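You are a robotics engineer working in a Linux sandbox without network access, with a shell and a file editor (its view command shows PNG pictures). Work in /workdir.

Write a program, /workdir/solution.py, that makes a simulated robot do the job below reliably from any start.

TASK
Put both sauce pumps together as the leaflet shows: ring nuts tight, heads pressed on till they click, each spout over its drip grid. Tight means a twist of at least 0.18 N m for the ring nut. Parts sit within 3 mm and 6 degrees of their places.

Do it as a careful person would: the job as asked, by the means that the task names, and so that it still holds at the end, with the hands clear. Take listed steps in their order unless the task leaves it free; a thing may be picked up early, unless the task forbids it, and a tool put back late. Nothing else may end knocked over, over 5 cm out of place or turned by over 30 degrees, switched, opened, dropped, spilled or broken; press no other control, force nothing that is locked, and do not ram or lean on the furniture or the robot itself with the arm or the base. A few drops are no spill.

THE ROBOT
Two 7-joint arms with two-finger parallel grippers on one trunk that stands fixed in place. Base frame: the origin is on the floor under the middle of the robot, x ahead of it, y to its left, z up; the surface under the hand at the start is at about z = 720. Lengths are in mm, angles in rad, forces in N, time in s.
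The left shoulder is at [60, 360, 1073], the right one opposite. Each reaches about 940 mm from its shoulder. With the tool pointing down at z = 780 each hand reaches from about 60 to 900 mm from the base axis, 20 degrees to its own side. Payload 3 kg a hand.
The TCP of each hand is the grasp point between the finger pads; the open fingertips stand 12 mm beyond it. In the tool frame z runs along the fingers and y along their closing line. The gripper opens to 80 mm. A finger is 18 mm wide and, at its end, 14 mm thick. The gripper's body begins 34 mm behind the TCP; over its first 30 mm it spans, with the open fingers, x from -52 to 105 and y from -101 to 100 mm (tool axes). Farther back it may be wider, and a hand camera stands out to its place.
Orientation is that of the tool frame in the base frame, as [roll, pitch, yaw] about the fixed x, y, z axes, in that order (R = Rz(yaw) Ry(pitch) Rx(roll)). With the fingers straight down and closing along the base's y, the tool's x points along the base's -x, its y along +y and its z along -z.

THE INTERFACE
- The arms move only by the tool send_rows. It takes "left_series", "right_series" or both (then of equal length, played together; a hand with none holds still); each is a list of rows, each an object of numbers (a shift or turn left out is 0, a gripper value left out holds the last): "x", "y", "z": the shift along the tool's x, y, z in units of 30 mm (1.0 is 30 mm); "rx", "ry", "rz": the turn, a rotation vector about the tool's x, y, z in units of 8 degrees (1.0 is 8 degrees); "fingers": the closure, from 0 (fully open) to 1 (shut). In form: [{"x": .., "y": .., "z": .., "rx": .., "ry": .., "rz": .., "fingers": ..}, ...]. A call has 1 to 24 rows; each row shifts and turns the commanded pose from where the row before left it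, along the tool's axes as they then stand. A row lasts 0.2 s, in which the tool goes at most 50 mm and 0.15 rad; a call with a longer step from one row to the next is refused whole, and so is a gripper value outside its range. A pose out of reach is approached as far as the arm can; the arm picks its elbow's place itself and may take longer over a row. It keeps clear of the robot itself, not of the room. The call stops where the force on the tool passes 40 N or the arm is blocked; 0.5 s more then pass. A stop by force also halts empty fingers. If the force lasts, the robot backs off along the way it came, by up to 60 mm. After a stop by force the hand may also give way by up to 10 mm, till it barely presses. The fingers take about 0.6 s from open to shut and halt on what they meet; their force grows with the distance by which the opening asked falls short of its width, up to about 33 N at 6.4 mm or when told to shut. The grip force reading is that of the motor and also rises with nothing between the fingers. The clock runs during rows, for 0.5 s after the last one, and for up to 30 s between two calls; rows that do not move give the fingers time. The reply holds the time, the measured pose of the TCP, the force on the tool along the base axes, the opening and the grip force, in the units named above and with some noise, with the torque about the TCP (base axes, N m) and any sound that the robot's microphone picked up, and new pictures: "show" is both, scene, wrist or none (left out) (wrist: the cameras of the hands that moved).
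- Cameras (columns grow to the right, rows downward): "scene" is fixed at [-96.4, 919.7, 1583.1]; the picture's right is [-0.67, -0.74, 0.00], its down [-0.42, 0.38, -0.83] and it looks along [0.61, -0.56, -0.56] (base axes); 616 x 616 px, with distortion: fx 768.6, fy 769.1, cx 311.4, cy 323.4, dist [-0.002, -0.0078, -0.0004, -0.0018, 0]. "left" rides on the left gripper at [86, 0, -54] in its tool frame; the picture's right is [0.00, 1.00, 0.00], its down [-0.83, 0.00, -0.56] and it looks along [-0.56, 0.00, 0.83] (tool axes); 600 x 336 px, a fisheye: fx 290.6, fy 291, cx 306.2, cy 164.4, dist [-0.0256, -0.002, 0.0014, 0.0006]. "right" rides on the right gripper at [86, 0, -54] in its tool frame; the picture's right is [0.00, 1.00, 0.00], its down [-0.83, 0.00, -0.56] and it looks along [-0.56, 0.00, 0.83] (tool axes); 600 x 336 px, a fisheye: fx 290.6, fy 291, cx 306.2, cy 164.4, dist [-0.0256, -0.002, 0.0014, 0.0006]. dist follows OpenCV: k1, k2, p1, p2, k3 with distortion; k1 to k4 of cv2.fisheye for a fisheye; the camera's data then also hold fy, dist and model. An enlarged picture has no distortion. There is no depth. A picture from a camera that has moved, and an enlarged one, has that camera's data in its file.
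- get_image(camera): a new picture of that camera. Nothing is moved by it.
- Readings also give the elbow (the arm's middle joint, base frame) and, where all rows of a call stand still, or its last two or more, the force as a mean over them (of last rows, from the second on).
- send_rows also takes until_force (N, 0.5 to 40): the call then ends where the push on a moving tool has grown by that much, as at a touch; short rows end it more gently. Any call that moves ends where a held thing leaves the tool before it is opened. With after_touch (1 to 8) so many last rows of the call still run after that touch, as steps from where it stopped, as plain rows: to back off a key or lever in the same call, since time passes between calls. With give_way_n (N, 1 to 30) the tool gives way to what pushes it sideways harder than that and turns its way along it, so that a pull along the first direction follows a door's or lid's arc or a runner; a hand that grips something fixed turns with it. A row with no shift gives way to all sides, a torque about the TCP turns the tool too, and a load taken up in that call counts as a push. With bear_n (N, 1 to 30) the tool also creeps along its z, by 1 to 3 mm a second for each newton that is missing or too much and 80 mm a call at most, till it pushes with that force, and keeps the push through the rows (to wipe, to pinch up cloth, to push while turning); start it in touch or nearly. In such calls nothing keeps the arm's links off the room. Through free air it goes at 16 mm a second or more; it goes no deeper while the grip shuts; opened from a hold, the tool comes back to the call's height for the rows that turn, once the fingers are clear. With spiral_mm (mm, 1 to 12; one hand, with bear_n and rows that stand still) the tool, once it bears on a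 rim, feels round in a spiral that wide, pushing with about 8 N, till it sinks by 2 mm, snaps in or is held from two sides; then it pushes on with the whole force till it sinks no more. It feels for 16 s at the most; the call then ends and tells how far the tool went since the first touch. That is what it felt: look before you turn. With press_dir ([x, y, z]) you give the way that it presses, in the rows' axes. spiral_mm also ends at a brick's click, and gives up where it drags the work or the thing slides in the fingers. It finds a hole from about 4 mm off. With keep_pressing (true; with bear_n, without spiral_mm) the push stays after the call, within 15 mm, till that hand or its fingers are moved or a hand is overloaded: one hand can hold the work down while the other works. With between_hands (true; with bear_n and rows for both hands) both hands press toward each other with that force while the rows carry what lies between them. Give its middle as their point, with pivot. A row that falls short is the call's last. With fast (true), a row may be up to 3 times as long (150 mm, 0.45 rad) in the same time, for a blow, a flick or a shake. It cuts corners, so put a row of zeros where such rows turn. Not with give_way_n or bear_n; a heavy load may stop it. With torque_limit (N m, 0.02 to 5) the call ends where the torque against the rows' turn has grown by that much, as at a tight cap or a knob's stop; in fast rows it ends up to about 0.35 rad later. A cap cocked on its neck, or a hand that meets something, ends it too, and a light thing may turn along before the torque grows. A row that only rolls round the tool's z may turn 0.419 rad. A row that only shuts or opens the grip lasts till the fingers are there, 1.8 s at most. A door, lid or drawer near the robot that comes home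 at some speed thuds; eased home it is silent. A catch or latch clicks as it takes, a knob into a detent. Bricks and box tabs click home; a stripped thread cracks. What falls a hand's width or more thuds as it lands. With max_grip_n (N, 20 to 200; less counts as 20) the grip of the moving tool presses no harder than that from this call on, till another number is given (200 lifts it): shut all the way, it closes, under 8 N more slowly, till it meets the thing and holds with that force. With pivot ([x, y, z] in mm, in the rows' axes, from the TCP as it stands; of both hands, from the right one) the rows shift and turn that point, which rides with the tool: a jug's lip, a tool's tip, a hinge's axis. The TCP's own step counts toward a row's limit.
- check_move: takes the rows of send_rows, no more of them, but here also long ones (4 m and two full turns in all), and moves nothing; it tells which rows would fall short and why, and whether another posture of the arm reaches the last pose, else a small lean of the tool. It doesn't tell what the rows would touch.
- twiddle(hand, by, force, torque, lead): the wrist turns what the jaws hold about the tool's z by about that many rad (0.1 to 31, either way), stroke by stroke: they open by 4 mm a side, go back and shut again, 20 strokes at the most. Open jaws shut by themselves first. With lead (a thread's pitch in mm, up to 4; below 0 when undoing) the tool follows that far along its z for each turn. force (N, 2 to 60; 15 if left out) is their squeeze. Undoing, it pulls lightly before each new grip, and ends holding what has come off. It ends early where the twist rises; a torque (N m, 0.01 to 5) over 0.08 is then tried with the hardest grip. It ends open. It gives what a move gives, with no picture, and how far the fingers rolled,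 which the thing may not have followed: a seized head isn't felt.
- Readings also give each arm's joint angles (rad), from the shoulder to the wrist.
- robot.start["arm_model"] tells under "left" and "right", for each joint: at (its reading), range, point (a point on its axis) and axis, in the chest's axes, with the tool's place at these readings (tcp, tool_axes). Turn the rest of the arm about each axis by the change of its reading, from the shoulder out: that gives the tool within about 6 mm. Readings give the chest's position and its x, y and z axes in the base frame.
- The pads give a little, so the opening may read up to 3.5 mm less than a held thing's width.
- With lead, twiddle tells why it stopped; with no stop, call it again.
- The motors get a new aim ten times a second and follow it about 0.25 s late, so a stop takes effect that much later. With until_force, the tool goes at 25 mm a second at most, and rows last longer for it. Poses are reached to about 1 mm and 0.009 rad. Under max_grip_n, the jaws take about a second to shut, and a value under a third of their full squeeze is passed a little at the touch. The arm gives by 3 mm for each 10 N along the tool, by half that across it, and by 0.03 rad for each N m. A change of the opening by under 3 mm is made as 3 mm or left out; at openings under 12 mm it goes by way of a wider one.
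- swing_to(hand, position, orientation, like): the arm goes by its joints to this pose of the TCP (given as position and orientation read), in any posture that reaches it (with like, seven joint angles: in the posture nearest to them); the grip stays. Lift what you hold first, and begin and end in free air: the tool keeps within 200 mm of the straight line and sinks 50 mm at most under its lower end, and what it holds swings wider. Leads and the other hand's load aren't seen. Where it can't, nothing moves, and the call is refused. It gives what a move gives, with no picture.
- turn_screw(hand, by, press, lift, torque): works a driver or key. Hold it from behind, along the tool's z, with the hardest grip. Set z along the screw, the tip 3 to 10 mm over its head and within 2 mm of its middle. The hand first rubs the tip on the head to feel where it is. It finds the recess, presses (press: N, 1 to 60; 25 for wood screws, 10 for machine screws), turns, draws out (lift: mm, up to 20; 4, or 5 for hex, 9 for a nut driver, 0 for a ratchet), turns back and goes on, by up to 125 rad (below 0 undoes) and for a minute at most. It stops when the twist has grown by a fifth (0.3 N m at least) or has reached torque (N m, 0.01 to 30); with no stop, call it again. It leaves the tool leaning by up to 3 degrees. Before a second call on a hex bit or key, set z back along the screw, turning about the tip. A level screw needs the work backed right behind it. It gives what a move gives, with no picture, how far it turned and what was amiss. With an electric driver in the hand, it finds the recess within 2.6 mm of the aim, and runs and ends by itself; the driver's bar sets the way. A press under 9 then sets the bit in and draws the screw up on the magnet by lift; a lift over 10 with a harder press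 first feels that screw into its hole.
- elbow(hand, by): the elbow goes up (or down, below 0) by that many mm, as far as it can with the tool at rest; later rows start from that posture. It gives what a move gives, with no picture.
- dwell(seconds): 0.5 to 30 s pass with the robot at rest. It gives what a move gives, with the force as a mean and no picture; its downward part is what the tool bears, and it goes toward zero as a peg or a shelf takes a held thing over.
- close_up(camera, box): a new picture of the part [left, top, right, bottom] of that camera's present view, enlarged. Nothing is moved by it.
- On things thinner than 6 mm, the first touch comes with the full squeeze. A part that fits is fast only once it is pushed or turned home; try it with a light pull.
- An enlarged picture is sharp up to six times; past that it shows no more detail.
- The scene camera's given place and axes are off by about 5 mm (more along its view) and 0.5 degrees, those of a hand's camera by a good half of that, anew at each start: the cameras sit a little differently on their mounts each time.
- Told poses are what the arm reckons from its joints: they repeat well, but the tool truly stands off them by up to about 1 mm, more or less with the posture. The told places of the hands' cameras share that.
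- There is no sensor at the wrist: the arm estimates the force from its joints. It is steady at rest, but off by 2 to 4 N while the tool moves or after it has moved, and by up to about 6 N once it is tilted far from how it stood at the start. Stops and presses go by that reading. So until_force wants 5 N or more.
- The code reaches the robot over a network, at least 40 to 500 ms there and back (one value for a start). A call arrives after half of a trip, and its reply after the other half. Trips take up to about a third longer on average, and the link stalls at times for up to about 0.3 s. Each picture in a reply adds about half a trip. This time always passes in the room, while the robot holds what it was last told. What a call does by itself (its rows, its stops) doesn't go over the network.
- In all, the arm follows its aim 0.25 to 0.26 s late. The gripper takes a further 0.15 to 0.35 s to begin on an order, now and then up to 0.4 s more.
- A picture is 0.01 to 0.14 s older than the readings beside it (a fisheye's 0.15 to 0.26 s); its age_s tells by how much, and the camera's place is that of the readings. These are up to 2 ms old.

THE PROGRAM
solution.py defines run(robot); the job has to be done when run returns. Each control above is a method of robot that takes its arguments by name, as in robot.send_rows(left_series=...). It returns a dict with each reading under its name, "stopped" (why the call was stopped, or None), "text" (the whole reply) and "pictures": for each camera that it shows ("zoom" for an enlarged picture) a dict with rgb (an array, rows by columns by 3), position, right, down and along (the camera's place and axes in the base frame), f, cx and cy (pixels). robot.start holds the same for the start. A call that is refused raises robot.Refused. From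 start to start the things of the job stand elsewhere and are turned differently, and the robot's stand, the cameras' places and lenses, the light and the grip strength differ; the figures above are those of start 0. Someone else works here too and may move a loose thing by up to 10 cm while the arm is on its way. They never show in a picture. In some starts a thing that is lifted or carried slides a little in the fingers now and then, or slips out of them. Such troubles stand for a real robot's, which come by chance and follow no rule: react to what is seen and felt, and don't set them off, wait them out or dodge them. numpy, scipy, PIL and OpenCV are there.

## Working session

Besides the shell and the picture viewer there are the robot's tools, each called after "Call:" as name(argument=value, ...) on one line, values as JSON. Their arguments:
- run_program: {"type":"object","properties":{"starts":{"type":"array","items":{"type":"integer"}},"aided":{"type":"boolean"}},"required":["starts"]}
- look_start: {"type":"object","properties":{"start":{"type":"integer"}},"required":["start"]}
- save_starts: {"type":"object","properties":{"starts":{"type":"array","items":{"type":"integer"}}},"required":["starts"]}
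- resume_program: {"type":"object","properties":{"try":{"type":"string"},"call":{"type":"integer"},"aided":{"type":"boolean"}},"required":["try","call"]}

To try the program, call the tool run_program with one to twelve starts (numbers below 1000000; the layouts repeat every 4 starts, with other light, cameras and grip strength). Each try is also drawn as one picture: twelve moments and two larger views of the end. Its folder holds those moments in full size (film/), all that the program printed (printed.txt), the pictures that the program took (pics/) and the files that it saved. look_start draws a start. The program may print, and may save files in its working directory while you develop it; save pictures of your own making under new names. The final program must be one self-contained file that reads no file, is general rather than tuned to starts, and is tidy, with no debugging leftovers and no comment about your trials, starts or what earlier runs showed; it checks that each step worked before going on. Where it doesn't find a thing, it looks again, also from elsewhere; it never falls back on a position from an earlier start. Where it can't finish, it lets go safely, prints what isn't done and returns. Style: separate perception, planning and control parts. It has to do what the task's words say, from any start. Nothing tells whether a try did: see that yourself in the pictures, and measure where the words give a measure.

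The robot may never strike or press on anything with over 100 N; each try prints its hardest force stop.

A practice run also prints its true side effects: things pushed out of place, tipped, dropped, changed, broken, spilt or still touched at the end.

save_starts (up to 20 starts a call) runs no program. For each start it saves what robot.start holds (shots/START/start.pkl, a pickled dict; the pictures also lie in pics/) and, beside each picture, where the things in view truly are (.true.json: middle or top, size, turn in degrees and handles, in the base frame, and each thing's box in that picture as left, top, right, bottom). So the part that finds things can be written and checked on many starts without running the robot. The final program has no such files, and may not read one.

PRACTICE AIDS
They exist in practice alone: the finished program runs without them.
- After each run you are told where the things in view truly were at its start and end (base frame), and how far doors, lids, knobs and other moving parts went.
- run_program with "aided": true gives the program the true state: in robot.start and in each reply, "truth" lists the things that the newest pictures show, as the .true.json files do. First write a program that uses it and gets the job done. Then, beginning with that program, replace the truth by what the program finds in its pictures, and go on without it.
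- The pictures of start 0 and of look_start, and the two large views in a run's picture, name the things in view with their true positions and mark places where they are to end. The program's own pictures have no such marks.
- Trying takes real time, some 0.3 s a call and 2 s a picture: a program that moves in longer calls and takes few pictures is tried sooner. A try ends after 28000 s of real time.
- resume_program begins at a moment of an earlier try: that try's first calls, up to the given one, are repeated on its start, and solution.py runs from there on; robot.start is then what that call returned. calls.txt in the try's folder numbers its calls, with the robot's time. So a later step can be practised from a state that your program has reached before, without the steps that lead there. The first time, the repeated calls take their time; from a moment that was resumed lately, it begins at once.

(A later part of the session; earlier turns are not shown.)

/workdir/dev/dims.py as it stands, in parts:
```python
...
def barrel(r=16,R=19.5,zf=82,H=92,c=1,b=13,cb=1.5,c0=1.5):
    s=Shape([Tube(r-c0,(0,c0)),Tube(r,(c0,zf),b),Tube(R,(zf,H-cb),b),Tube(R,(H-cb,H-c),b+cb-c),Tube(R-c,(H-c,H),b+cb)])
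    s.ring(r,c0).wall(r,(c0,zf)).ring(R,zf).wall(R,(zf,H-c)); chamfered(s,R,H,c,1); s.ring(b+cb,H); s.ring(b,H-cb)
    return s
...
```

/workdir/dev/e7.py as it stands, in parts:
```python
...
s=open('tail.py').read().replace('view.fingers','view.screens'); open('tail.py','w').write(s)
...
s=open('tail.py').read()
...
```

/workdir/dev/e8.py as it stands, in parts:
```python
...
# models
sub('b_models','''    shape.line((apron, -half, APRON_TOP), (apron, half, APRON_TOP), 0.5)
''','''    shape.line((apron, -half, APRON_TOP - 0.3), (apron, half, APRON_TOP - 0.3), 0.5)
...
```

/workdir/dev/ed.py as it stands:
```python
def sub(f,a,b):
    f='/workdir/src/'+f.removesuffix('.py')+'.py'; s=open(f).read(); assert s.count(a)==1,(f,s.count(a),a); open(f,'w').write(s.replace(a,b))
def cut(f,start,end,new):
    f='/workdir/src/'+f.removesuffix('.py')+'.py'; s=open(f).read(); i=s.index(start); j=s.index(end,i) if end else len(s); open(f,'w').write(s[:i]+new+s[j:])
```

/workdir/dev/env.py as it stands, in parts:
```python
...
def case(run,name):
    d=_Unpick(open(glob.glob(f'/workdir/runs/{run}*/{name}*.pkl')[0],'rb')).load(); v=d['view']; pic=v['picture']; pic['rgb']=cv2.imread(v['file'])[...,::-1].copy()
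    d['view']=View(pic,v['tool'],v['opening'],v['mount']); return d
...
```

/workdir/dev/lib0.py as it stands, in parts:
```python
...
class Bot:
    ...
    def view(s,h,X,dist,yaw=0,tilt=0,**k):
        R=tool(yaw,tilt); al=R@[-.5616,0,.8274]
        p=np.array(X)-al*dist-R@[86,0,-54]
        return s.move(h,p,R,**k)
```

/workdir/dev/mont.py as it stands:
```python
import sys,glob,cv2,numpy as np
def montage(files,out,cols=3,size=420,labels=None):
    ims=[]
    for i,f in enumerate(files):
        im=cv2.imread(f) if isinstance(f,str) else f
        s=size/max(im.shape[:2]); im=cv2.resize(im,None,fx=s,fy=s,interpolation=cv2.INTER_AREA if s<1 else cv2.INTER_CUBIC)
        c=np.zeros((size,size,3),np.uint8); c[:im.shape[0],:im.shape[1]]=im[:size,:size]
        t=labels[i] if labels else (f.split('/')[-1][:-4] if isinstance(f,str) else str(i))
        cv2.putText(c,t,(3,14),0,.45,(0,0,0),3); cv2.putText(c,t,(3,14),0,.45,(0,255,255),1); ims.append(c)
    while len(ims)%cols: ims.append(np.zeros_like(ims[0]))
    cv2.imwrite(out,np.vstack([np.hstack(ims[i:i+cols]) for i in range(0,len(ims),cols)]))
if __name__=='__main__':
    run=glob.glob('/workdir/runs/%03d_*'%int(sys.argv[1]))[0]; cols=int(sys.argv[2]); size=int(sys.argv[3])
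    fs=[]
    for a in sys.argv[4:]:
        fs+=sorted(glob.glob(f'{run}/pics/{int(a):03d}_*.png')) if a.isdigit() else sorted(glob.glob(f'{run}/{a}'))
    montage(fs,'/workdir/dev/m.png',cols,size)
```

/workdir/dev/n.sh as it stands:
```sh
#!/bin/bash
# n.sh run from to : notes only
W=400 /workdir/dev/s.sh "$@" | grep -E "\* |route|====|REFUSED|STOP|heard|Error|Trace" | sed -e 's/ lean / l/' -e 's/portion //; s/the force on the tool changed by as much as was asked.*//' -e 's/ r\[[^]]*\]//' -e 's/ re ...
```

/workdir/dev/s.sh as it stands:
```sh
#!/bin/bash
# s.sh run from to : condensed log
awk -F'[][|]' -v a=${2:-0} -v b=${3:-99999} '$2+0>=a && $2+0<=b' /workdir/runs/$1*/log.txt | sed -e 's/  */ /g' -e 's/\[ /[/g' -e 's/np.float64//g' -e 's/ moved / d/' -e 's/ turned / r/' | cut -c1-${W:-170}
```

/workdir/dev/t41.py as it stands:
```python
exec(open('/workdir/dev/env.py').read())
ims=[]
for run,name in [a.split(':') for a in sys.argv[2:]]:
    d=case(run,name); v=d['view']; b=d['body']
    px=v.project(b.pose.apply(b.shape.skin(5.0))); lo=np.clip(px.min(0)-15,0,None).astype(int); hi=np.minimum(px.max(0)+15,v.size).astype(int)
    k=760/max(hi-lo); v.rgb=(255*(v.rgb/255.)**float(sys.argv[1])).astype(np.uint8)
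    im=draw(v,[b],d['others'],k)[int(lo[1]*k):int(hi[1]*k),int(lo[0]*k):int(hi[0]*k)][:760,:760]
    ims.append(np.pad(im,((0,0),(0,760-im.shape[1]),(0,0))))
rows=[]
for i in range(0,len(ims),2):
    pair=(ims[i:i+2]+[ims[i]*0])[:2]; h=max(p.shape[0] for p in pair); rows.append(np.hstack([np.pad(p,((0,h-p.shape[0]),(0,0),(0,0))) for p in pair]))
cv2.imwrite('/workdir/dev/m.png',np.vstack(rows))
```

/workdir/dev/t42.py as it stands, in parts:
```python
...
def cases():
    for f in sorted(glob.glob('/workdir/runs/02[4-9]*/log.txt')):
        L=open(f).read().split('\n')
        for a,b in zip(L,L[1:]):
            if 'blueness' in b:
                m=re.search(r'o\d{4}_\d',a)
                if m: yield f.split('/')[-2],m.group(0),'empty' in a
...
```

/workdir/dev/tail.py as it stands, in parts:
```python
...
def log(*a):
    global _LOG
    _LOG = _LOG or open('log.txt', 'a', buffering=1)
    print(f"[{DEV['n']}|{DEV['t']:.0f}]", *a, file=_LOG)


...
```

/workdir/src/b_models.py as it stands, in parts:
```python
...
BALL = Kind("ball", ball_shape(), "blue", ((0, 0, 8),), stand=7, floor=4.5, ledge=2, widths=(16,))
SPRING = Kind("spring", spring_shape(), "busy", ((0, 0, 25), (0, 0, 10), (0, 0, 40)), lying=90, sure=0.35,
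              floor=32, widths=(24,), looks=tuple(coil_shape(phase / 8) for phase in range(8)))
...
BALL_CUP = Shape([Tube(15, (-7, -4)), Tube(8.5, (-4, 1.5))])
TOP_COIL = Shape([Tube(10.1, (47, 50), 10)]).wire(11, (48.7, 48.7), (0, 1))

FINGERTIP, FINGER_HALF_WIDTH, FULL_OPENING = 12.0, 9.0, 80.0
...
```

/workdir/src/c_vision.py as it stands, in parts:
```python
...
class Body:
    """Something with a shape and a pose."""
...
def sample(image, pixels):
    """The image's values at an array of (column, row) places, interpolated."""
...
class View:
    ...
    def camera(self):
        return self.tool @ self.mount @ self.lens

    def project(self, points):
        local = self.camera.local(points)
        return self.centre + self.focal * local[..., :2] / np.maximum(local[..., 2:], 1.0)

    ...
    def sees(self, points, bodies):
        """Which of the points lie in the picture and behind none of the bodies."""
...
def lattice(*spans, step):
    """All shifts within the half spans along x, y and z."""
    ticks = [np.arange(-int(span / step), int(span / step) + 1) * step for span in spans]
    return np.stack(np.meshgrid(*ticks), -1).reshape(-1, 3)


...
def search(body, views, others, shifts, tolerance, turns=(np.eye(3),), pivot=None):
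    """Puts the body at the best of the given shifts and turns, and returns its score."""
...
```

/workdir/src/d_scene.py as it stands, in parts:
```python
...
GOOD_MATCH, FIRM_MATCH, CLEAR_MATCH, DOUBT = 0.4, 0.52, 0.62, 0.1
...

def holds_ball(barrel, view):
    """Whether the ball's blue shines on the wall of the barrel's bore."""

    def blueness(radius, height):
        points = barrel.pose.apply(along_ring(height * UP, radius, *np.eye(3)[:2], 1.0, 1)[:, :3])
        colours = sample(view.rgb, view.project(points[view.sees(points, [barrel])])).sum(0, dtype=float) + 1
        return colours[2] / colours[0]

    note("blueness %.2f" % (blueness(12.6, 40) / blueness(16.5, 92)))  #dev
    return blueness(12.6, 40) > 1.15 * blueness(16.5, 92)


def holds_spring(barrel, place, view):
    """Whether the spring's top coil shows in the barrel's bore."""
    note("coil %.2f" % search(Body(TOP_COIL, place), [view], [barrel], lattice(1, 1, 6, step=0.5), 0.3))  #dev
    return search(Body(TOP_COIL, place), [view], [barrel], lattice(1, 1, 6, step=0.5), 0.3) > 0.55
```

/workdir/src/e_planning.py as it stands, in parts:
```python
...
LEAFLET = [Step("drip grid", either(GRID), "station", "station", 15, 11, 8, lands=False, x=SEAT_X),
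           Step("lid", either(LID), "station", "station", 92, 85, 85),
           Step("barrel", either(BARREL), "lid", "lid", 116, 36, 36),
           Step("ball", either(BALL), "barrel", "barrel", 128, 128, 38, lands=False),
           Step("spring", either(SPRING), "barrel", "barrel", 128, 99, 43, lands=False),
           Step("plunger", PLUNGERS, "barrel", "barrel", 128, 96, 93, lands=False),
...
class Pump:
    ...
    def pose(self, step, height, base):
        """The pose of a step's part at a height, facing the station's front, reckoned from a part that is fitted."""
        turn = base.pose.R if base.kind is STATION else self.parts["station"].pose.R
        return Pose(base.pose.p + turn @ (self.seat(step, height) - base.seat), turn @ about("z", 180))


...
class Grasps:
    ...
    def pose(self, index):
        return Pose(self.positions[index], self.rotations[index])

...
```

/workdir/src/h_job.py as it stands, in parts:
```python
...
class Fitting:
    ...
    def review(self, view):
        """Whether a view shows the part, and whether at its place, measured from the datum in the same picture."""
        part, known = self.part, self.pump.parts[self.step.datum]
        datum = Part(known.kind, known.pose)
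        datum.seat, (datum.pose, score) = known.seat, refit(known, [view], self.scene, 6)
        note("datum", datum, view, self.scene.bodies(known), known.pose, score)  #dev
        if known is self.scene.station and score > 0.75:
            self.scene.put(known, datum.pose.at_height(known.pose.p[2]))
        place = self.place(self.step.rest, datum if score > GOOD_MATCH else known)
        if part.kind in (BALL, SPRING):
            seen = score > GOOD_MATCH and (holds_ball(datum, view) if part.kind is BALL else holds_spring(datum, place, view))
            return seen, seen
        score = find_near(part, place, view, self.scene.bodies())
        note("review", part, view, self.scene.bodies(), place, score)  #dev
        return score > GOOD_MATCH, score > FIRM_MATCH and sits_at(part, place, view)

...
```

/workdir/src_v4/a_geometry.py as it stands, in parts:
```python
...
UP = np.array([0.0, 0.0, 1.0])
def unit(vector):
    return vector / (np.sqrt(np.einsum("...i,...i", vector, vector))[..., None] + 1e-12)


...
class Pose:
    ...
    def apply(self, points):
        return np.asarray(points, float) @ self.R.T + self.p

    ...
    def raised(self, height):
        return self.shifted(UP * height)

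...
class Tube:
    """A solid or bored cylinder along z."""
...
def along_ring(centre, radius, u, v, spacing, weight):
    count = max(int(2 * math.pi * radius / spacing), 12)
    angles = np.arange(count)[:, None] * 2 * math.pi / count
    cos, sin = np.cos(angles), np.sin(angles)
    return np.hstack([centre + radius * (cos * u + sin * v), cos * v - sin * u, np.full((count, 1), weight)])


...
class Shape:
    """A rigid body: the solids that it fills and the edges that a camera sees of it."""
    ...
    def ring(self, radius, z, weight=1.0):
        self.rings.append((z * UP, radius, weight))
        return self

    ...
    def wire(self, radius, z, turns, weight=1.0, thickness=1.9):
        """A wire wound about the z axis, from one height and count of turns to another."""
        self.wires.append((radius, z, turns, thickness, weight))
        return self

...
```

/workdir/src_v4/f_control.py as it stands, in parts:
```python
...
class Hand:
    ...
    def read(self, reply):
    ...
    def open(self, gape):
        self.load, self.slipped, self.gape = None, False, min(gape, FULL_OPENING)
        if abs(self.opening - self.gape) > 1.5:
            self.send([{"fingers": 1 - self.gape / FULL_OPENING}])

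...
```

```bash
cd /workdir/dev; cp -r ../src ../src_v5; cat > e12.py <<'EOF'
from ed import *
cut('d_scene', 'def holds_ball(', 'def holds_spring(', '''def holds_ball(barrel, view):
    """Whether the ball covers the valve's hole, which else shows much lighter than the bore's floor round it."""
    rings = [barrel.pose.apply(along_ring(4 * UP, radius, *np.eye(3)[:2], 1.0, 1)[:, :3]) for radius in (2, 10.5)]
    hole, floor = (sample(view.rgb, view.project(ring[view.sees(ring, [barrel])])) for ring in rings)
    note("hole %.2f" % (hole.mean() / floor.mean()))  #dev
    return len(hole) > 0 and len(floor) > 0 and hole.mean() < 1.3 * floor.mean()


''')
EOF
cat ed.py; python3 e12.py; tail -20 ../src/d_scene.py; grep -n '"spring"' ../src/e_planning.py
cat > t43.py <<'EOF'
from t42 import *
import __main__
out=[]
def note(*a): out.append(a[0])
import env; env.note=note
for run,name,empty in cases():
    try: d=case(run,name)
    except Exception as e: continue
    b,v=d['body'],d['view']; out.clear()
    step=[s for s in LEAFLET if s.name=='spring'][0]
    print(run,name,'E' if empty else 'B',holds_ball(b,v),holds_spring(b,b.pose.raised(6.3),v),out)
EOF
python3 t43.py
```

```text
def sub(f,a,b):
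    f='/workdir/src/'+f.removesuffix('.py')+'.py'; s=open(f).read(); assert s.count(a)==1,(f,s.count(a),a); open(f,'w').write(s.replace(a,b))
def cut(f,start,end,new):
    f='/workdir/src/'+f.removesuffix('.py')+'.py'; s=open(f).read(); i=s.index(start); j=s.index(end,i) if end else len(s); open(f,'w').write(s[:i]+new+s[j:])
    top = part.shape.height * UP
    offset, sight = part.pose.apply(top) - place.apply(top), unit(part.middle - view.camera.p)
    along = offset @ sight
    note("offset", offset.round(1), "across %.1f along %.1f yaw %.1f lean %.1f" % (np.linalg.norm(offset - along * sight), along, wrap(part.pose.yaw - place.yaw), part.pose.lean))  #dev
    straight = abs(wrap(part.pose.yaw - place.yaw)) < 3 and part.pose.lean < 4
    return straight and np.linalg.norm(offset - along * sight) < 2.5 and abs(along) < 6


def holds_ball(barrel, view):
    """Whether the ball covers the valve's hole, which else shows much lighter than the bore's floor round it."""
    rings = [barrel.pose.apply(along_ring(4 * UP, radius, *np.eye(3)[:2], 1.0, 1)[:, :3]) for radius in (2, 10.5)]
    hole, floor = (sample(view.rgb, view.project(ring[view.sees(ring, [barrel])])) for ring in rings)
    note("hole %.2f" % (hole.mean() / floor.mean()))  #dev
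    return len(hole) > 0 and len(floor) > 0 and hole.mean() < 1.3 * floor.mean()


def holds_spring(barrel, place, view):
    """Whether the spring's top coil shows in the barrel's bore."""
    note("coil %.2f" % search(Body(TOP_COIL, place), [view], [barrel], lattice(1, 1, 6, step=0.5), 0.3))  #dev
    return search(Body(TOP_COIL, place), [view], [barrel], lattice(1, 1, 6, step=0.5), 0.3) > 0.55
32:           Step("spring", either(SPRING), "barrel", "barrel", 128, 99, 43, lands=False),
025_start33 o0391_5 B True False ['hole 0.94', 'coil 0.51']
025_start35 o0380_7 B True True ['hole 1.00', 'coil 0.72']
025_start35 o0416_6 B True True ['hole 0.98', 'coil 0.67']
025_start36 o0357_2 B True True ['hole 0.95', 'coil 0.61']
025_start36 o0459_5 B True True ['hole 0.98', 'coil 0.71']
025_start38 o0411_0 B True False ['hole 0.97', 'coil 0.52']
025_start38 o0470_3 B True False ['hole 0.95', 'coil 0.53']
027_start37 o0353_1 B True True ['hole 0.94', 'coil 0.56']
027_start37 o0385_0 B True False ['hole 0.92', 'coil 0.53']
027_start39 o0328_7 B True True ['hole 0.95', 'coil 0.57']
027_start39 o0361_6 B True True ['hole 0.91', 'coil 0.58']
027_start40 o0303_3 B True False ['hole 0.93', 'coil 0.54']
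027_start40 o0338_2 B True True ['hole 0.91', 'coil 0.59']
027_start41 o0413_5 B True False ['hole 0.84', 'coil 0.53']
027_start41 o0449_4 B True True ['hole 0.84', 'coil 0.63']
027_start41 o0452_5 B True True ['hole 0.87', 'coil 0.62']
027_start41 o0455_6 B True True ['hole 0.85', 'coil 0.63']
027_start42 o0327_7 B True True ['hole 0.97', 'coil 0.57']
027_start42 o0360_6 B True False ['hole 0.94', 'coil 0.51']
027_start43 o0326_7 B True True ['hole 0.93', 'coil 0.67']
027_start43 o0362_6 B True False ['hole 0.92', 'coil 0.53']
027_start44 o0308_3 B True False ['hole 0.84', 'coil 0.48']
027_start44 o0342_2 B True False ['hole 0.89', 'coil 0.43']
027_start46 o0416_9 B True False ['hole 0.90', 'coil 0.49']
027_start46 o0450_8 B True False ['hole 0.94', 'coil 0.39']
028_start41 o0384_1 E False False ['hole 1.87', 'coil 0.47']
028_start41 o0387_2 E False False ['hole 1.86', 'coil 0.48']
028_start41 o0390_3 E False False ['hole 1.86', 'coil 0.47']
028_start41 o0396_4 E False False ['hole 2.56', 'coil 0.55']
028_start41 o0399_5 E False False ['hole 2.47', 'coil 0.55']
028_start41 o0403_6 E False True ['hole 2.43', 'coil 0.59']
028_start41 o0408_7 E False True ['hole 2.52', 'coil 0.57']
028_start41 o0411_8 E False True ['hole 2.55', 'coil 0.56']
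028_start41 o0415_9 E False True ['hole 2.60', 'coil 0.56']
028_start41 o0422_0 E False False ['hole 2.41', 'coil 0.51']
028_start41 o0425_1 E False False ['hole 2.37', 'coil 0.52']
028_start41 o0429_2 E False True ['hole 2.45', 'coil 0.60']
029_start37 o0321_1 E False False ['hole 1.84', 'coil 0.48']
029_start37 o0324_2 E False False ['hole 1.75', 'coil 0.49']
029_start37 o0327_3 E False False ['hole 1.79', 'coil 0.51']
029_start37 o0332_4 E False True ['hole 2.50', 'coil 0.60']
029_start37 o0335_5 E False True ['hole 2.43', 'coil 0.61']
029_start37 o0339_6 E False True ['hole 2.45', 'coil 0.68']
029_start37 o0344_7 E False False ['hole 2.41', 'coil 0.54']
029_start37 o0347_8 E False True ['hole 2.40', 'coil 0.55']
029_start37 o0351_9 E False True ['hole 2.50', 'coil 0.58']
029_start37 o0358_0 E False False ['hole 2.40', 'coil 0.50']
029_start37 o0361_1 E False False ['hole 2.29', 'coil 0.52']
029_start37 o0364_2 E False True ['hole 2.39', 'coil 0.56']
```

```bash
cd /workdir/dev; cat > t44.py <<'EOF'
from t42 import *
def spring_cases():
    for f in sorted(glob.glob('/workdir/runs/02[4-9]*/log.txt')):
        L=open(f).read().split('\n')
        for a,b in zip(L,L[1:]):
            if '* coil' in b:
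                m=re.search(r'o\d{4}_\d',a)
                if m: yield f.split('/')[-2],m.group(0),'S'
if __name__=='__main__':
  ims=[]
  for run,name,k in list(spring_cases())[-12:]:
    d=case(run,name); v=d['view']; im=(255*(v.rgb[...,::-1]/255)**0.7).astype(np.uint8); ims.append(cv2.resize(im,(400,400)))
  cv2.imwrite('m.png',np.vstack([np.hstack(ims[i:i+4]) for i in (0,4,8)]))
EOF
python3 t44.py
```

```text
(no output)
```

View /workdir/dev/m.png

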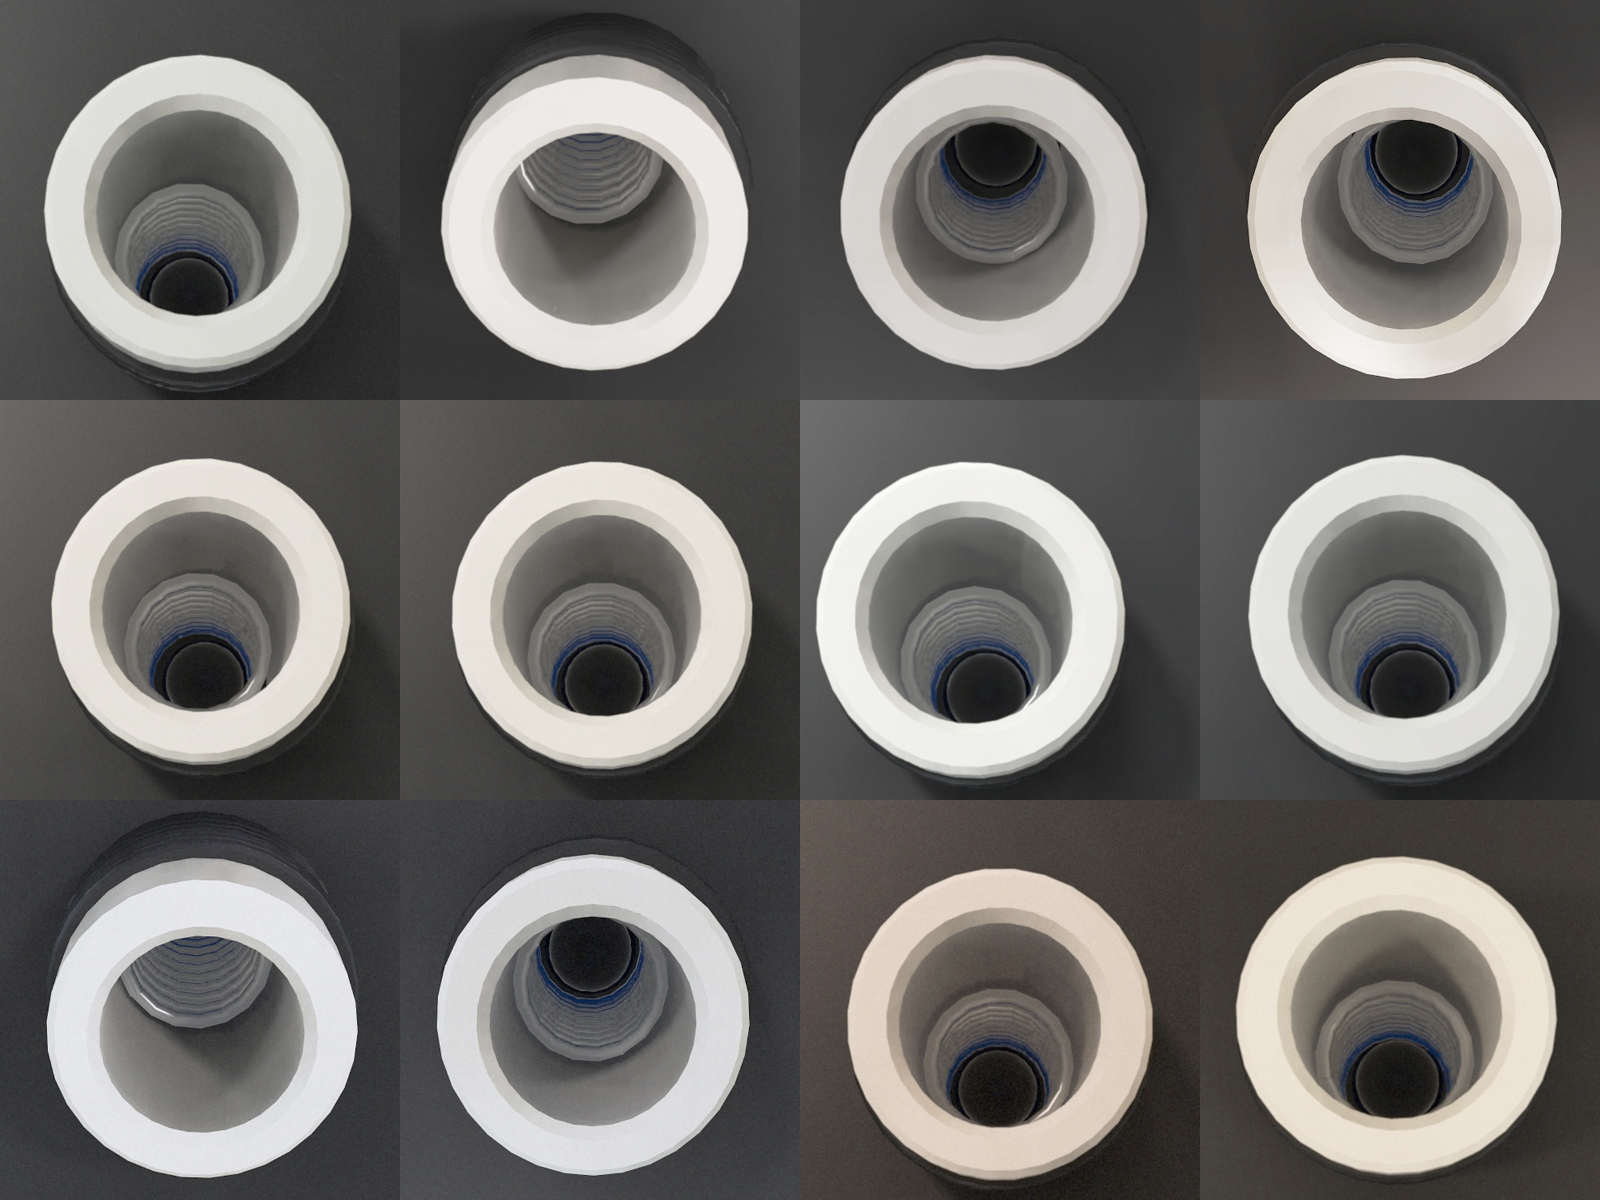

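```bash
cd /workdir/dev; cat > t45.py <<'EOF'
from t44 import *
def rough(barrel,view,radius,heights):
    pts=np.vstack([barrel.pose.apply(along_ring(h * UP, radius, *np.eye(3)[:2], 1.0, 1)[:, :3]) for h in heights])
    pts=pts[view.sees(pts,[barrel])]
    return np.sqrt(np.linalg.norm(sample(view.slant,view.project(pts)),axis=1))
for run,name,k in list(spring_cases())+list(cases()):
    try: d=case(run,name)
    except Exception as e: continue
    b,v=d['body'],d['view']
    slant=np.degrees(np.arccos(unit(v.camera.p-b.pose.apply(80*UP))[2]))
    lo,hi=rough(b,v,11.7,np.arange(40,57)),rough(b,v,12.6,np.arange(64,80))
    sp=Body(Shape([Tube(10.1, (47, 50), 10)]).ring(11.8,49).ring(10.2,49),b.pose.raised(6.3))
    print(run,name,k,'sl %.0f'%slant,'mean %.2f med %.2f p80 %.2f'%(lo.mean()/hi.mean(),np.median(lo)/np.median(hi),np.percentile(lo,80)/np.percentile(hi,80)),'coil %.2f'%search(Body(TOP_COIL, b.pose.raised(6.3)), [v], [b], lattice(1, 1, 6, step=0.5), 0.3), 'tight %.2f'%search(Body(TOP_COIL, b.pose.raised(6.3)), [v], [b], lattice(1, 1, 3, step=0.5), 0.3))
EOF
python3 t45.py
```

```text
025_start33 o0487_4 S sl 11 mean 1.62 med 2.24 p80 2.23 coil 0.82 tight 0.82
025_start35 o0539_0 S sl 11 mean 1.92 med 5.07 p80 3.02 coil 0.86 tight 0.86
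025_start35 o0581_9 S sl 11 mean 1.82 med 3.83 p80 3.42 coil 0.84 tight 0.84
025_start36 o0521_9 S sl 18 mean 3.64 med 5.32 p80 4.79 coil 0.89 tight 0.89
025_start36 o0585_2 S sl 9 mean 1.33 med 1.95 p80 1.73 coil 0.84 tight 0.84
025_start38 o0539_0 S sl 10 mean 1.71 med 3.85 p80 2.88 coil 0.85 tight 0.85
025_start38 o0667_5 S sl 10 mean 1.53 med 3.07 p80 2.43 coil 0.83 tight 0.83
027_start37 o0424_9 S sl 10 mean 1.64 med 2.41 p80 2.36 coil 0.83 tight 0.83
027_start37 o0492_2 S sl 10 mean 1.66 med 4.20 p80 2.24 coil 0.91 tight 0.91
027_start39 o0399_5 S sl 11 mean 1.43 med 3.40 p80 2.41 coil 0.85 tight 0.84
027_start39 o0460_8 S sl 11 mean 1.78 med 3.51 p80 2.94 coil 0.83 tight 0.83
027_start40 o0374_1 S sl 20 mean 3.28 med 4.29 p80 4.29 coil 0.81 tight 0.81
027_start40 o0409_0 S sl 10 mean 1.84 med 3.24 p80 2.35 coil 0.89 tight 0.88
027_start41 o0754_5 S sl 10 mean 1.90 med 2.52 p80 2.24 coil 0.88 tight 0.88
027_start42 o0398_5 S sl 9 mean 1.79 med 3.92 p80 2.63 coil 0.86 tight 0.86
027_start42 o0465_8 S sl 9 mean 1.28 med 2.92 p80 1.89 coil 0.83 tight 0.83
027_start43 o0400_5 S sl 10 mean 1.61 med 4.44 p80 2.52 coil 0.89 tight 0.89
027_start43 o0465_8 S sl 10 mean 1.39 med 3.95 p80 2.20 coil 0.92 tight 0.92
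027_start44 o0379_1 S sl 20 mean 3.68 med 4.43 p80 4.98 coil 0.76 tight 0.76
027_start44 o0417_0 S sl 10 mean 1.54 med 2.06 p80 2.37 coil 0.81 tight 0.81
027_start46 o0539_6 S sl 9 mean 1.13 med 2.09 p80 1.77 coil 0.75 tight 0.74
027_start46 o0609_9 S sl 9 mean 1.43 med 2.11 p80 2.27 coil 0.79 tight 0.79
025_start33 o0391_5 False sl 1 mean 0.55 med 0.49 p80 0.50 coil 0.51 tight 0.51
025_start35 o0380_7 False sl 1 mean 0.35 med 0.40 p80 0.35 coil 0.72 tight 0.72
025_start35 o0416_6 False sl 1 mean 0.28 med 0.34 p80 0.30 coil 0.67 tight 0.67
025_start36 o0357_2 False sl 2 mean 0.64 med 0.34 p80 0.24 coil 0.61 tight 0.61
025_start36 o0459_5 False sl 2 mean 0.69 med 0.46 p80 0.45 coil 0.71 tight 0.71
025_start38 o0411_0 False sl 1 mean 0.42 med 0.47 p80 0.42 coil 0.52 tight 0.51
025_start38 o0470_3 False sl 1 mean 0.37 med 0.46 p80 0.40 coil 0.53 tight 0.51
027_start37 o0353_1 False sl 1 mean 0.41 med 0.38 p80 0.36 coil 0.56 tight 0.56
027_start37 o0385_0 False sl 1 mean 0.30 med 0.37 p80 0.32 coil 0.53 tight 0.53
027_start39 o0328_7 False sl 2 mean 0.95 med 0.57 p80 0.59 coil 0.57 tight 0.57
027_start39 o0361_6 False sl 2 mean 0.84 med 0.53 p80 0.58 coil 0.58 tight 0.58
027_start40 o0303_3 False sl 0 mean 0.22 med 0.26 p80 0.21 coil 0.54 tight 0.54
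027_start40 o0338_2 False sl 1 mean 0.25 med 0.29 p80 0.27 coil 0.59 tight 0.59
027_start41 o0413_5 False sl 1 mean 0.61 med 0.41 p80 0.33 coil 0.53 tight 0.53
027_start41 o0449_4 False sl 2 mean 1.10 med 0.41 p80 0.41 coil 0.63 tight 0.63
027_start41 o0452_5 False sl 2 mean 1.09 med 0.40 p80 0.41 coil 0.62 tight 0.62
027_start41 o0455_6 False sl 1 mean 1.55 med 0.28 p80 2.68 coil 0.63 tight 0.53
027_start42 o0327_7 False sl 1 mean 0.44 med 0.52 p80 0.47 coil 0.57 tight 0.57
027_start42 o0360_6 False sl 1 mean 0.38 med 0.46 p80 0.39 coil 0.51 tight 0.51
027_start43 o0326_7 False sl 0 mean 0.43 med 0.52 p80 0.43 coil 0.67 tight 0.67
027_start43 o0362_6 False sl 0 mean 0.32 med 0.40 p80 0.37 coil 0.53 tight 0.53
027_start44 o0308_3 False sl 1 mean 0.48 med 0.54 p80 0.45 coil 0.48 tight 0.48
027_start44 o0342_2 False sl 1 mean 0.52 med 0.60 p80 0.53 coil 0.43 tight 0.43
027_start46 o0416_9 False sl 1 mean 1.04 med 0.81 p80 0.80 coil 0.49 tight 0.49
027_start46 o0450_8 False sl 1 mean 0.89 med 0.74 p80 0.73 coil 0.39 tight 0.39
028_start41 o0384_1 True sl 9 mean 0.52 med 0.33 p80 0.23 coil 0.47 tight 0.44
028_start41 o0387_2 True sl 9 mean 0.52 med 0.32 p80 0.23 coil 0.48 tight 0.43
028_start41 o0390_3 True sl 9 mean 0.52 med 0.35 p80 0.23 coil 0.47 tight 0.45
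028_start41 o0396_4 True sl 2 mean 0.82 med 0.25 p80 0.19 coil 0.55 tight 0.55
028_start41 o0399_5 True sl 2 mean 0.83 med 0.26 p80 0.20 coil 0.55 tight 0.55
028_start41 o0403_6 True sl 1 mean 1.26 med 0.21 p80 0.91 coil 0.59 tight 0.50
028_start41 o0408_7 True sl 1 mean 0.20 med 0.24 p80 0.20 coil 0.57 tight 0.57
028_start41 o0411_8 True sl 1 mean 0.21 med 0.26 p80 0.23 coil 0.56 tight 0.56
028_start41 o0415_9 True sl 1 mean 0.66 med 0.23 p80 0.63 coil 0.56 tight 0.49
028_start41 o0422_0 True sl 1 mean 0.48 med 0.22 p80 0.18 coil 0.51 tight 0.51
028_start41 o0425_1 True sl 1 mean 0.46 med 0.23 p80 0.18 coil 0.52 tight 0.52
028_start41 o0429_2 True sl 1 mean 1.71 med 0.19 p80 1.96 coil 0.60 tight 0.48
029_start37 o0321_1 True sl 10 mean 0.65 med 0.58 p80 0.33 coil 0.48 tight 0.47
029_start37 o0324_2 True sl 10 mean 0.64 med 0.58 p80 0.32 coil 0.49 tight 0.49
029_start37 o0327_3 True sl 10 mean 0.64 med 0.60 p80 0.32 coil 0.51 tight 0.49
029_start37 o0332_4 True sl 1 mean 0.37 med 0.35 p80 0.31 coil 0.60 tight 0.60
029_start37 o0335_5 True sl 1 mean 0.36 med 0.33 p80 0.31 coil 0.61 tight 0.61
029_start37 o0339_6 True sl 1 mean 0.93 med 0.40 p80 1.07 coil 0.68 tight 0.57
029_start37 o0344_7 True sl 1 mean 0.57 med 0.47 p80 0.33 coil 0.54 tight 0.54
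029_start37 o0347_8 True sl 1 mean 0.58 med 0.47 p80 0.38 coil 0.55 tight 0.55
029_start37 o0351_9 True sl 1 mean 1.26 med 0.37 p80 1.21 coil 0.58 tight 0.49
029_start37 o0358_0 True sl 1 mean 1.02 med 0.29 p80 0.29 coil 0.50 tight 0.50
029_start37 o0361_1 True sl 1 mean 0.43 med 0.26 p80 0.21 coil 0.52 tight 0.52
029_start37 o0364_2 True sl 1 mean 1.53 med 0.24 p80 1.60 coil 0.56 tight 0.49
```

```bash
cd /workdir/dev; cat > e13.py <<'EOF'
from ed import *
cut('d_scene', 'def holds_ball(', None, '''def seen_in_bore(barrel, view, image, radius, heights):
    """An image's median over what the view shows of some rings in the barrel; not a number if it shows none."""
    rings = barrel.pose.apply(np.vstack([along_ring(z * UP, radius, *np.eye(3)[:2], 1.0, 1)[:, :3] for z in heights]))
    shown = rings[view.sees(rings, [barrel])]
    return np.median(sample(image, view.project(shown))) if len(shown) else math.nan


def holds_ball(barrel, view):
    """Whether the ball covers the valve's hole, which else shows much lighter than the bore's floor round it."""
    hole, floor = (seen_in_bore(barrel, view, view.rgb.mean(2) + 1, radius, [4]) for radius in (2, 10.5))
    note("hole %.2f" % (hole / floor))  #dev
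    return hole < 1.3 * floor


def holds_spring(barrel, view):
    """Whether the spring's coils make the bore look ribbed below the smooth wall of its upper part."""
    ribbing = np.sqrt(np.linalg.norm(view.slant, axis=2))
    coils, wall = (seen_in_bore(barrel, view, ribbing, *band) for band in ((11.7, range(40, 57)), (12.6, range(64, 80))))
    note("coil %.2f" % (coils / wall))  #dev
    return coils > 1.25 * wall
''')
sub('b_models','TOP_COIL = Shape([Tube(10.1, (47, 50), 10)]).wire(11, (48.7, 48.7), (0, 1))\n','')
sub('h_job','''            seen = score > GOOD_MATCH and (holds_ball(datum, view) if part.kind is BALL else holds_spring(datum, place, view))
''','''            seen = score > GOOD_MATCH and (holds_ball if part.kind is BALL else holds_spring)(datum, view)
''')
sub('h_job','''        place = self.place(self.step.rest, datum if score > GOOD_MATCH else known)
        if part.kind in (BALL, SPRING):
            seen = score > GOOD_MATCH and (holds_ball if part.kind is BALL else holds_spring)(datum, view)
            return seen, seen
''','''        if part.kind in (BALL, SPRING):
            seen = score > GOOD_MATCH and (holds_ball if part.kind is BALL else holds_spring)(datum, view)
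            return seen, seen
        place = self.place(self.step.rest, datum if score > GOOD_MATCH else known)
''')
EOF
python3 e13.py; cat > t43.py <<'EOF'
from t44 import *
import env; out=[]
env.note=lambda *a: out.append(a[0])
R={}
for run,name,k in list(spring_cases())+list(cases()):
    try: d=case(run,name)
    except Exception as e: continue
    b,v=d['body'],d['view']; out.clear()
    r=(bool(holds_ball(b,v)),bool(holds_spring(b,v)))
    R.setdefault({'S':'spring',False:'ball',True:'empty'}[k],[]).append([*r]+[float(o.split()[1]) for o in out])
for k,v in R.items(): v=np.array(v,float); print(k,len(v),np.nanmin(v,0),np.nanmax(v,0))
EOF
python3 t43.py; W=220 ./s.sh 027_start46 30 200 2>/dev/null | head -5; cd ..; dev/n.sh 2>/dev/null | head -1; grep -n -B14 -A3 "slid too far" runs/027_start46/log.txt | grep -E "\*|route" | cut -c1-190
```

```text
spring 22 [0.   1.   0.22 1.89] [1.   1.   0.81 5.3 ]
ball 25 [1.   0.   0.85 0.26] [1.   0.   1.05 0.82]
empty 24 [0.   0.   1.89 0.19] [0.   0.   2.55 0.6 ]
[30|33] swing l 0 [659.9 469.7 1026. ] F [0.2 -0.2 -0.3] M [0.03 -0.18 -0.02] w 80.0 [-0.2 0.3 -0. 1.7 -0. 1.3 -0.2]
[33|36] swing l 0 [593.9 386.6 984.3] F [0.1 -1.4 -0.9] M [0.13 -0.02 -0.1 ] w 80.0 [-0. 0. -0. 2.3 -0.1 0.7 0.5]
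[35|37] * survey [] 723.1103503944712
[35|37] ==== checkpoint 0 call 35 real 84 cpu 17
[35|37] route drip grid left cost 4.9 tilt 30 yaw 1->-14 to [779. 258. 734.]
[32|32] * survey [] 722.4887311123582 {1: 'red', -1: 'yellow'}
40-[66|86] * carry 16 [46. 30. 30. 34. 87. 85.]
42-[69|91] * in hand drip grid 0.61 at [779.9 257.2 808.6] moved [ 0.7 -0.4  0.1] turned [-0.4  0.7 -1.2] lean 0.8 o0069_8
43-[69|91] * guide station 0.90 at [819.9 187.6 723.7] moved [-0.8  0.1  0.6] turned [ 0.   0.  -0.2] lean 0.0 o0069_9
46-[73|93] * in hand drip grid 0.47 at [778.1 258.4 776.4] moved [-0.6  0.3  0.1] turned [-0.   0.5 -0.4] lean 0.5 o0073_0
47-[73|93] * guide station 0.91 at [819.9 187.6 723.7] moved [-0.   0.   0.6] turned [-0.  0.  0.] lean 0.0 o0073_1
49-[77|96] * in hand drip grid 0.61 at [777.5 258.  751.6] moved [-0.2 -0.2  5.2] turned [ 1.   3.9 -1.4] lean 4.3 o0077_2
50-[77|96] * guide station 0.90 at [819.8 187.7 723.8] moved [-0.1  0.1  0.7] turned [-0. -0. -0.] lean 0.0 o0077_3
51:[77|96] * SETBACK the drip grid has slid too far in the fingers
53-[78|98] * carry 17 [122.  89.  35.  32.  32.  46.]
95-[128|150] * confirm drip grid 0.76 at [590.5 346.4 723.1] moved [-1.7  0.1  0. ] turned [-0.  -0.   0.1] lean 0.0 o0128_7
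100-[132|154] * carry 13 [30. 30. 30. 87. 85.]
102-[136|159] * in hand drip grid 0.66 at [754.4 145.  808. ] moved [ 5.2 -0.9 -0.8] turned [1.4 4.1 0.5] lean 4.3 o0136_8
103-[136|159] * guide station 0.89 at [820.3 187.8 723.3] moved [0.3 0.1 0.2] turned [-0.  0. -0.] lean 0.0 o0136_9
106-[140|162] * in hand drip grid 0.68 at [748.8 145.5 776.6] moved [-0.4  0.1  0.2] turned [ 0.1  0.1 -0. ] lean 0.1 o0140_0
107-[140|162] * guide station 0.89 at [819.9 188.1 723.7] moved [-0.3  0.3  0.6] turned [-0.  0. -0.] lean 0.0 o0140_1
108:[140|162] * SETBACK the drip grid has slid too far in the fingers
110-[141|164] * carry 11 [120.  87.  37.  30.]
```

```bash
cd /workdir/dev; python3 t41.py 0.6 027_start46:o0069_8 027_start46:o0073_0 027_start46:o0077_2 027_start46:o0136_8 027_start46:o0140_0; cd ..; grep -E "^\[(7[0-9]|8[0-9]|9[0-9]|10[0-9])\|" runs/027_start46/log.txt | grep '\*' | cut -c1-170
```

```text
[73|93] * in hand drip grid 0.47 at [778.1 258.4 776.4] moved [-0.6  0.3  0.1] turned [-0.   0.5 -0.4] lean 0.5 o0073_0
[73|93] * guide station 0.91 at [819.9 187.6 723.7] moved [-0.   0.   0.6] turned [-0.  0.  0.] lean 0.0 o0073_1
[77|96] * in hand drip grid 0.61 at [777.5 258.  751.6] moved [-0.2 -0.2  5.2] turned [ 1.   3.9 -1.4] lean 4.3 o0077_2
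[77|96] * guide station 0.90 at [819.8 187.7 723.8] moved [-0.1  0.1  0.7] turned [-0. -0. -0.] lean 0.0 o0077_3
[77|96] * SETBACK the drip grid has slid too far in the fingers
[78|98] * carry 17 [122.  89.  35.  32.  32.  46.]
[82|104] * in hand drip grid 0.54 at [679.5  11.9 739.3] moved [-2.3  0.5 -8.7] turned [0.2 7.3 2.5] lean 7.4 o0082_4
[89|111] * confirm drip grid 0.85 at [683.4  11.9 723.1] moved [1.8 0.4 0. ] turned [-0.  -0.   1.1] lean 0.0 o0089_5
[93|115] * confirm drip grid 0.77 at [685.   11.7 723.1] moved [ 1.5 -0.2  0. ] turned [-0.  -0.   0.2] lean 0.0 o0093_6
[97|119] * confirm drip grid 0.87 at [684.7  11.7 723.1] moved [-0.3  0.   0. ] turned [-0.   0.  -0.2] lean 0.0 o0097_7
[101|124] * carry 16 [46. 30. 30. 34. 87. 85.]
[104|128] * in hand drip grid 0.68 at [776.7 259.  810.7] moved [-0.4  0.3  0.9] turned [-0.4 -0.4 -0.1] lean 0.5 o0104_8
[104|128] * guide station 0.89 at [820.1 187.7 723.7] moved [ 0.3 -0.   0.6] turned [-0. -0.  0.] lean 0.0 o0104_9
[108|131] * in hand drip grid 0.55 at [777.9 258.4 776.2] moved [ 0.2 -0.1 -0.1] turned [-0.2  0.1 -0.4] lean 0.2 o0108_0
[108|131] * guide station 0.89 at [820.  187.6 723.8] moved [-0.1 -0.1  0.7] turned [-0.   0.   0.1] lean 0.0 o0108_1
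```

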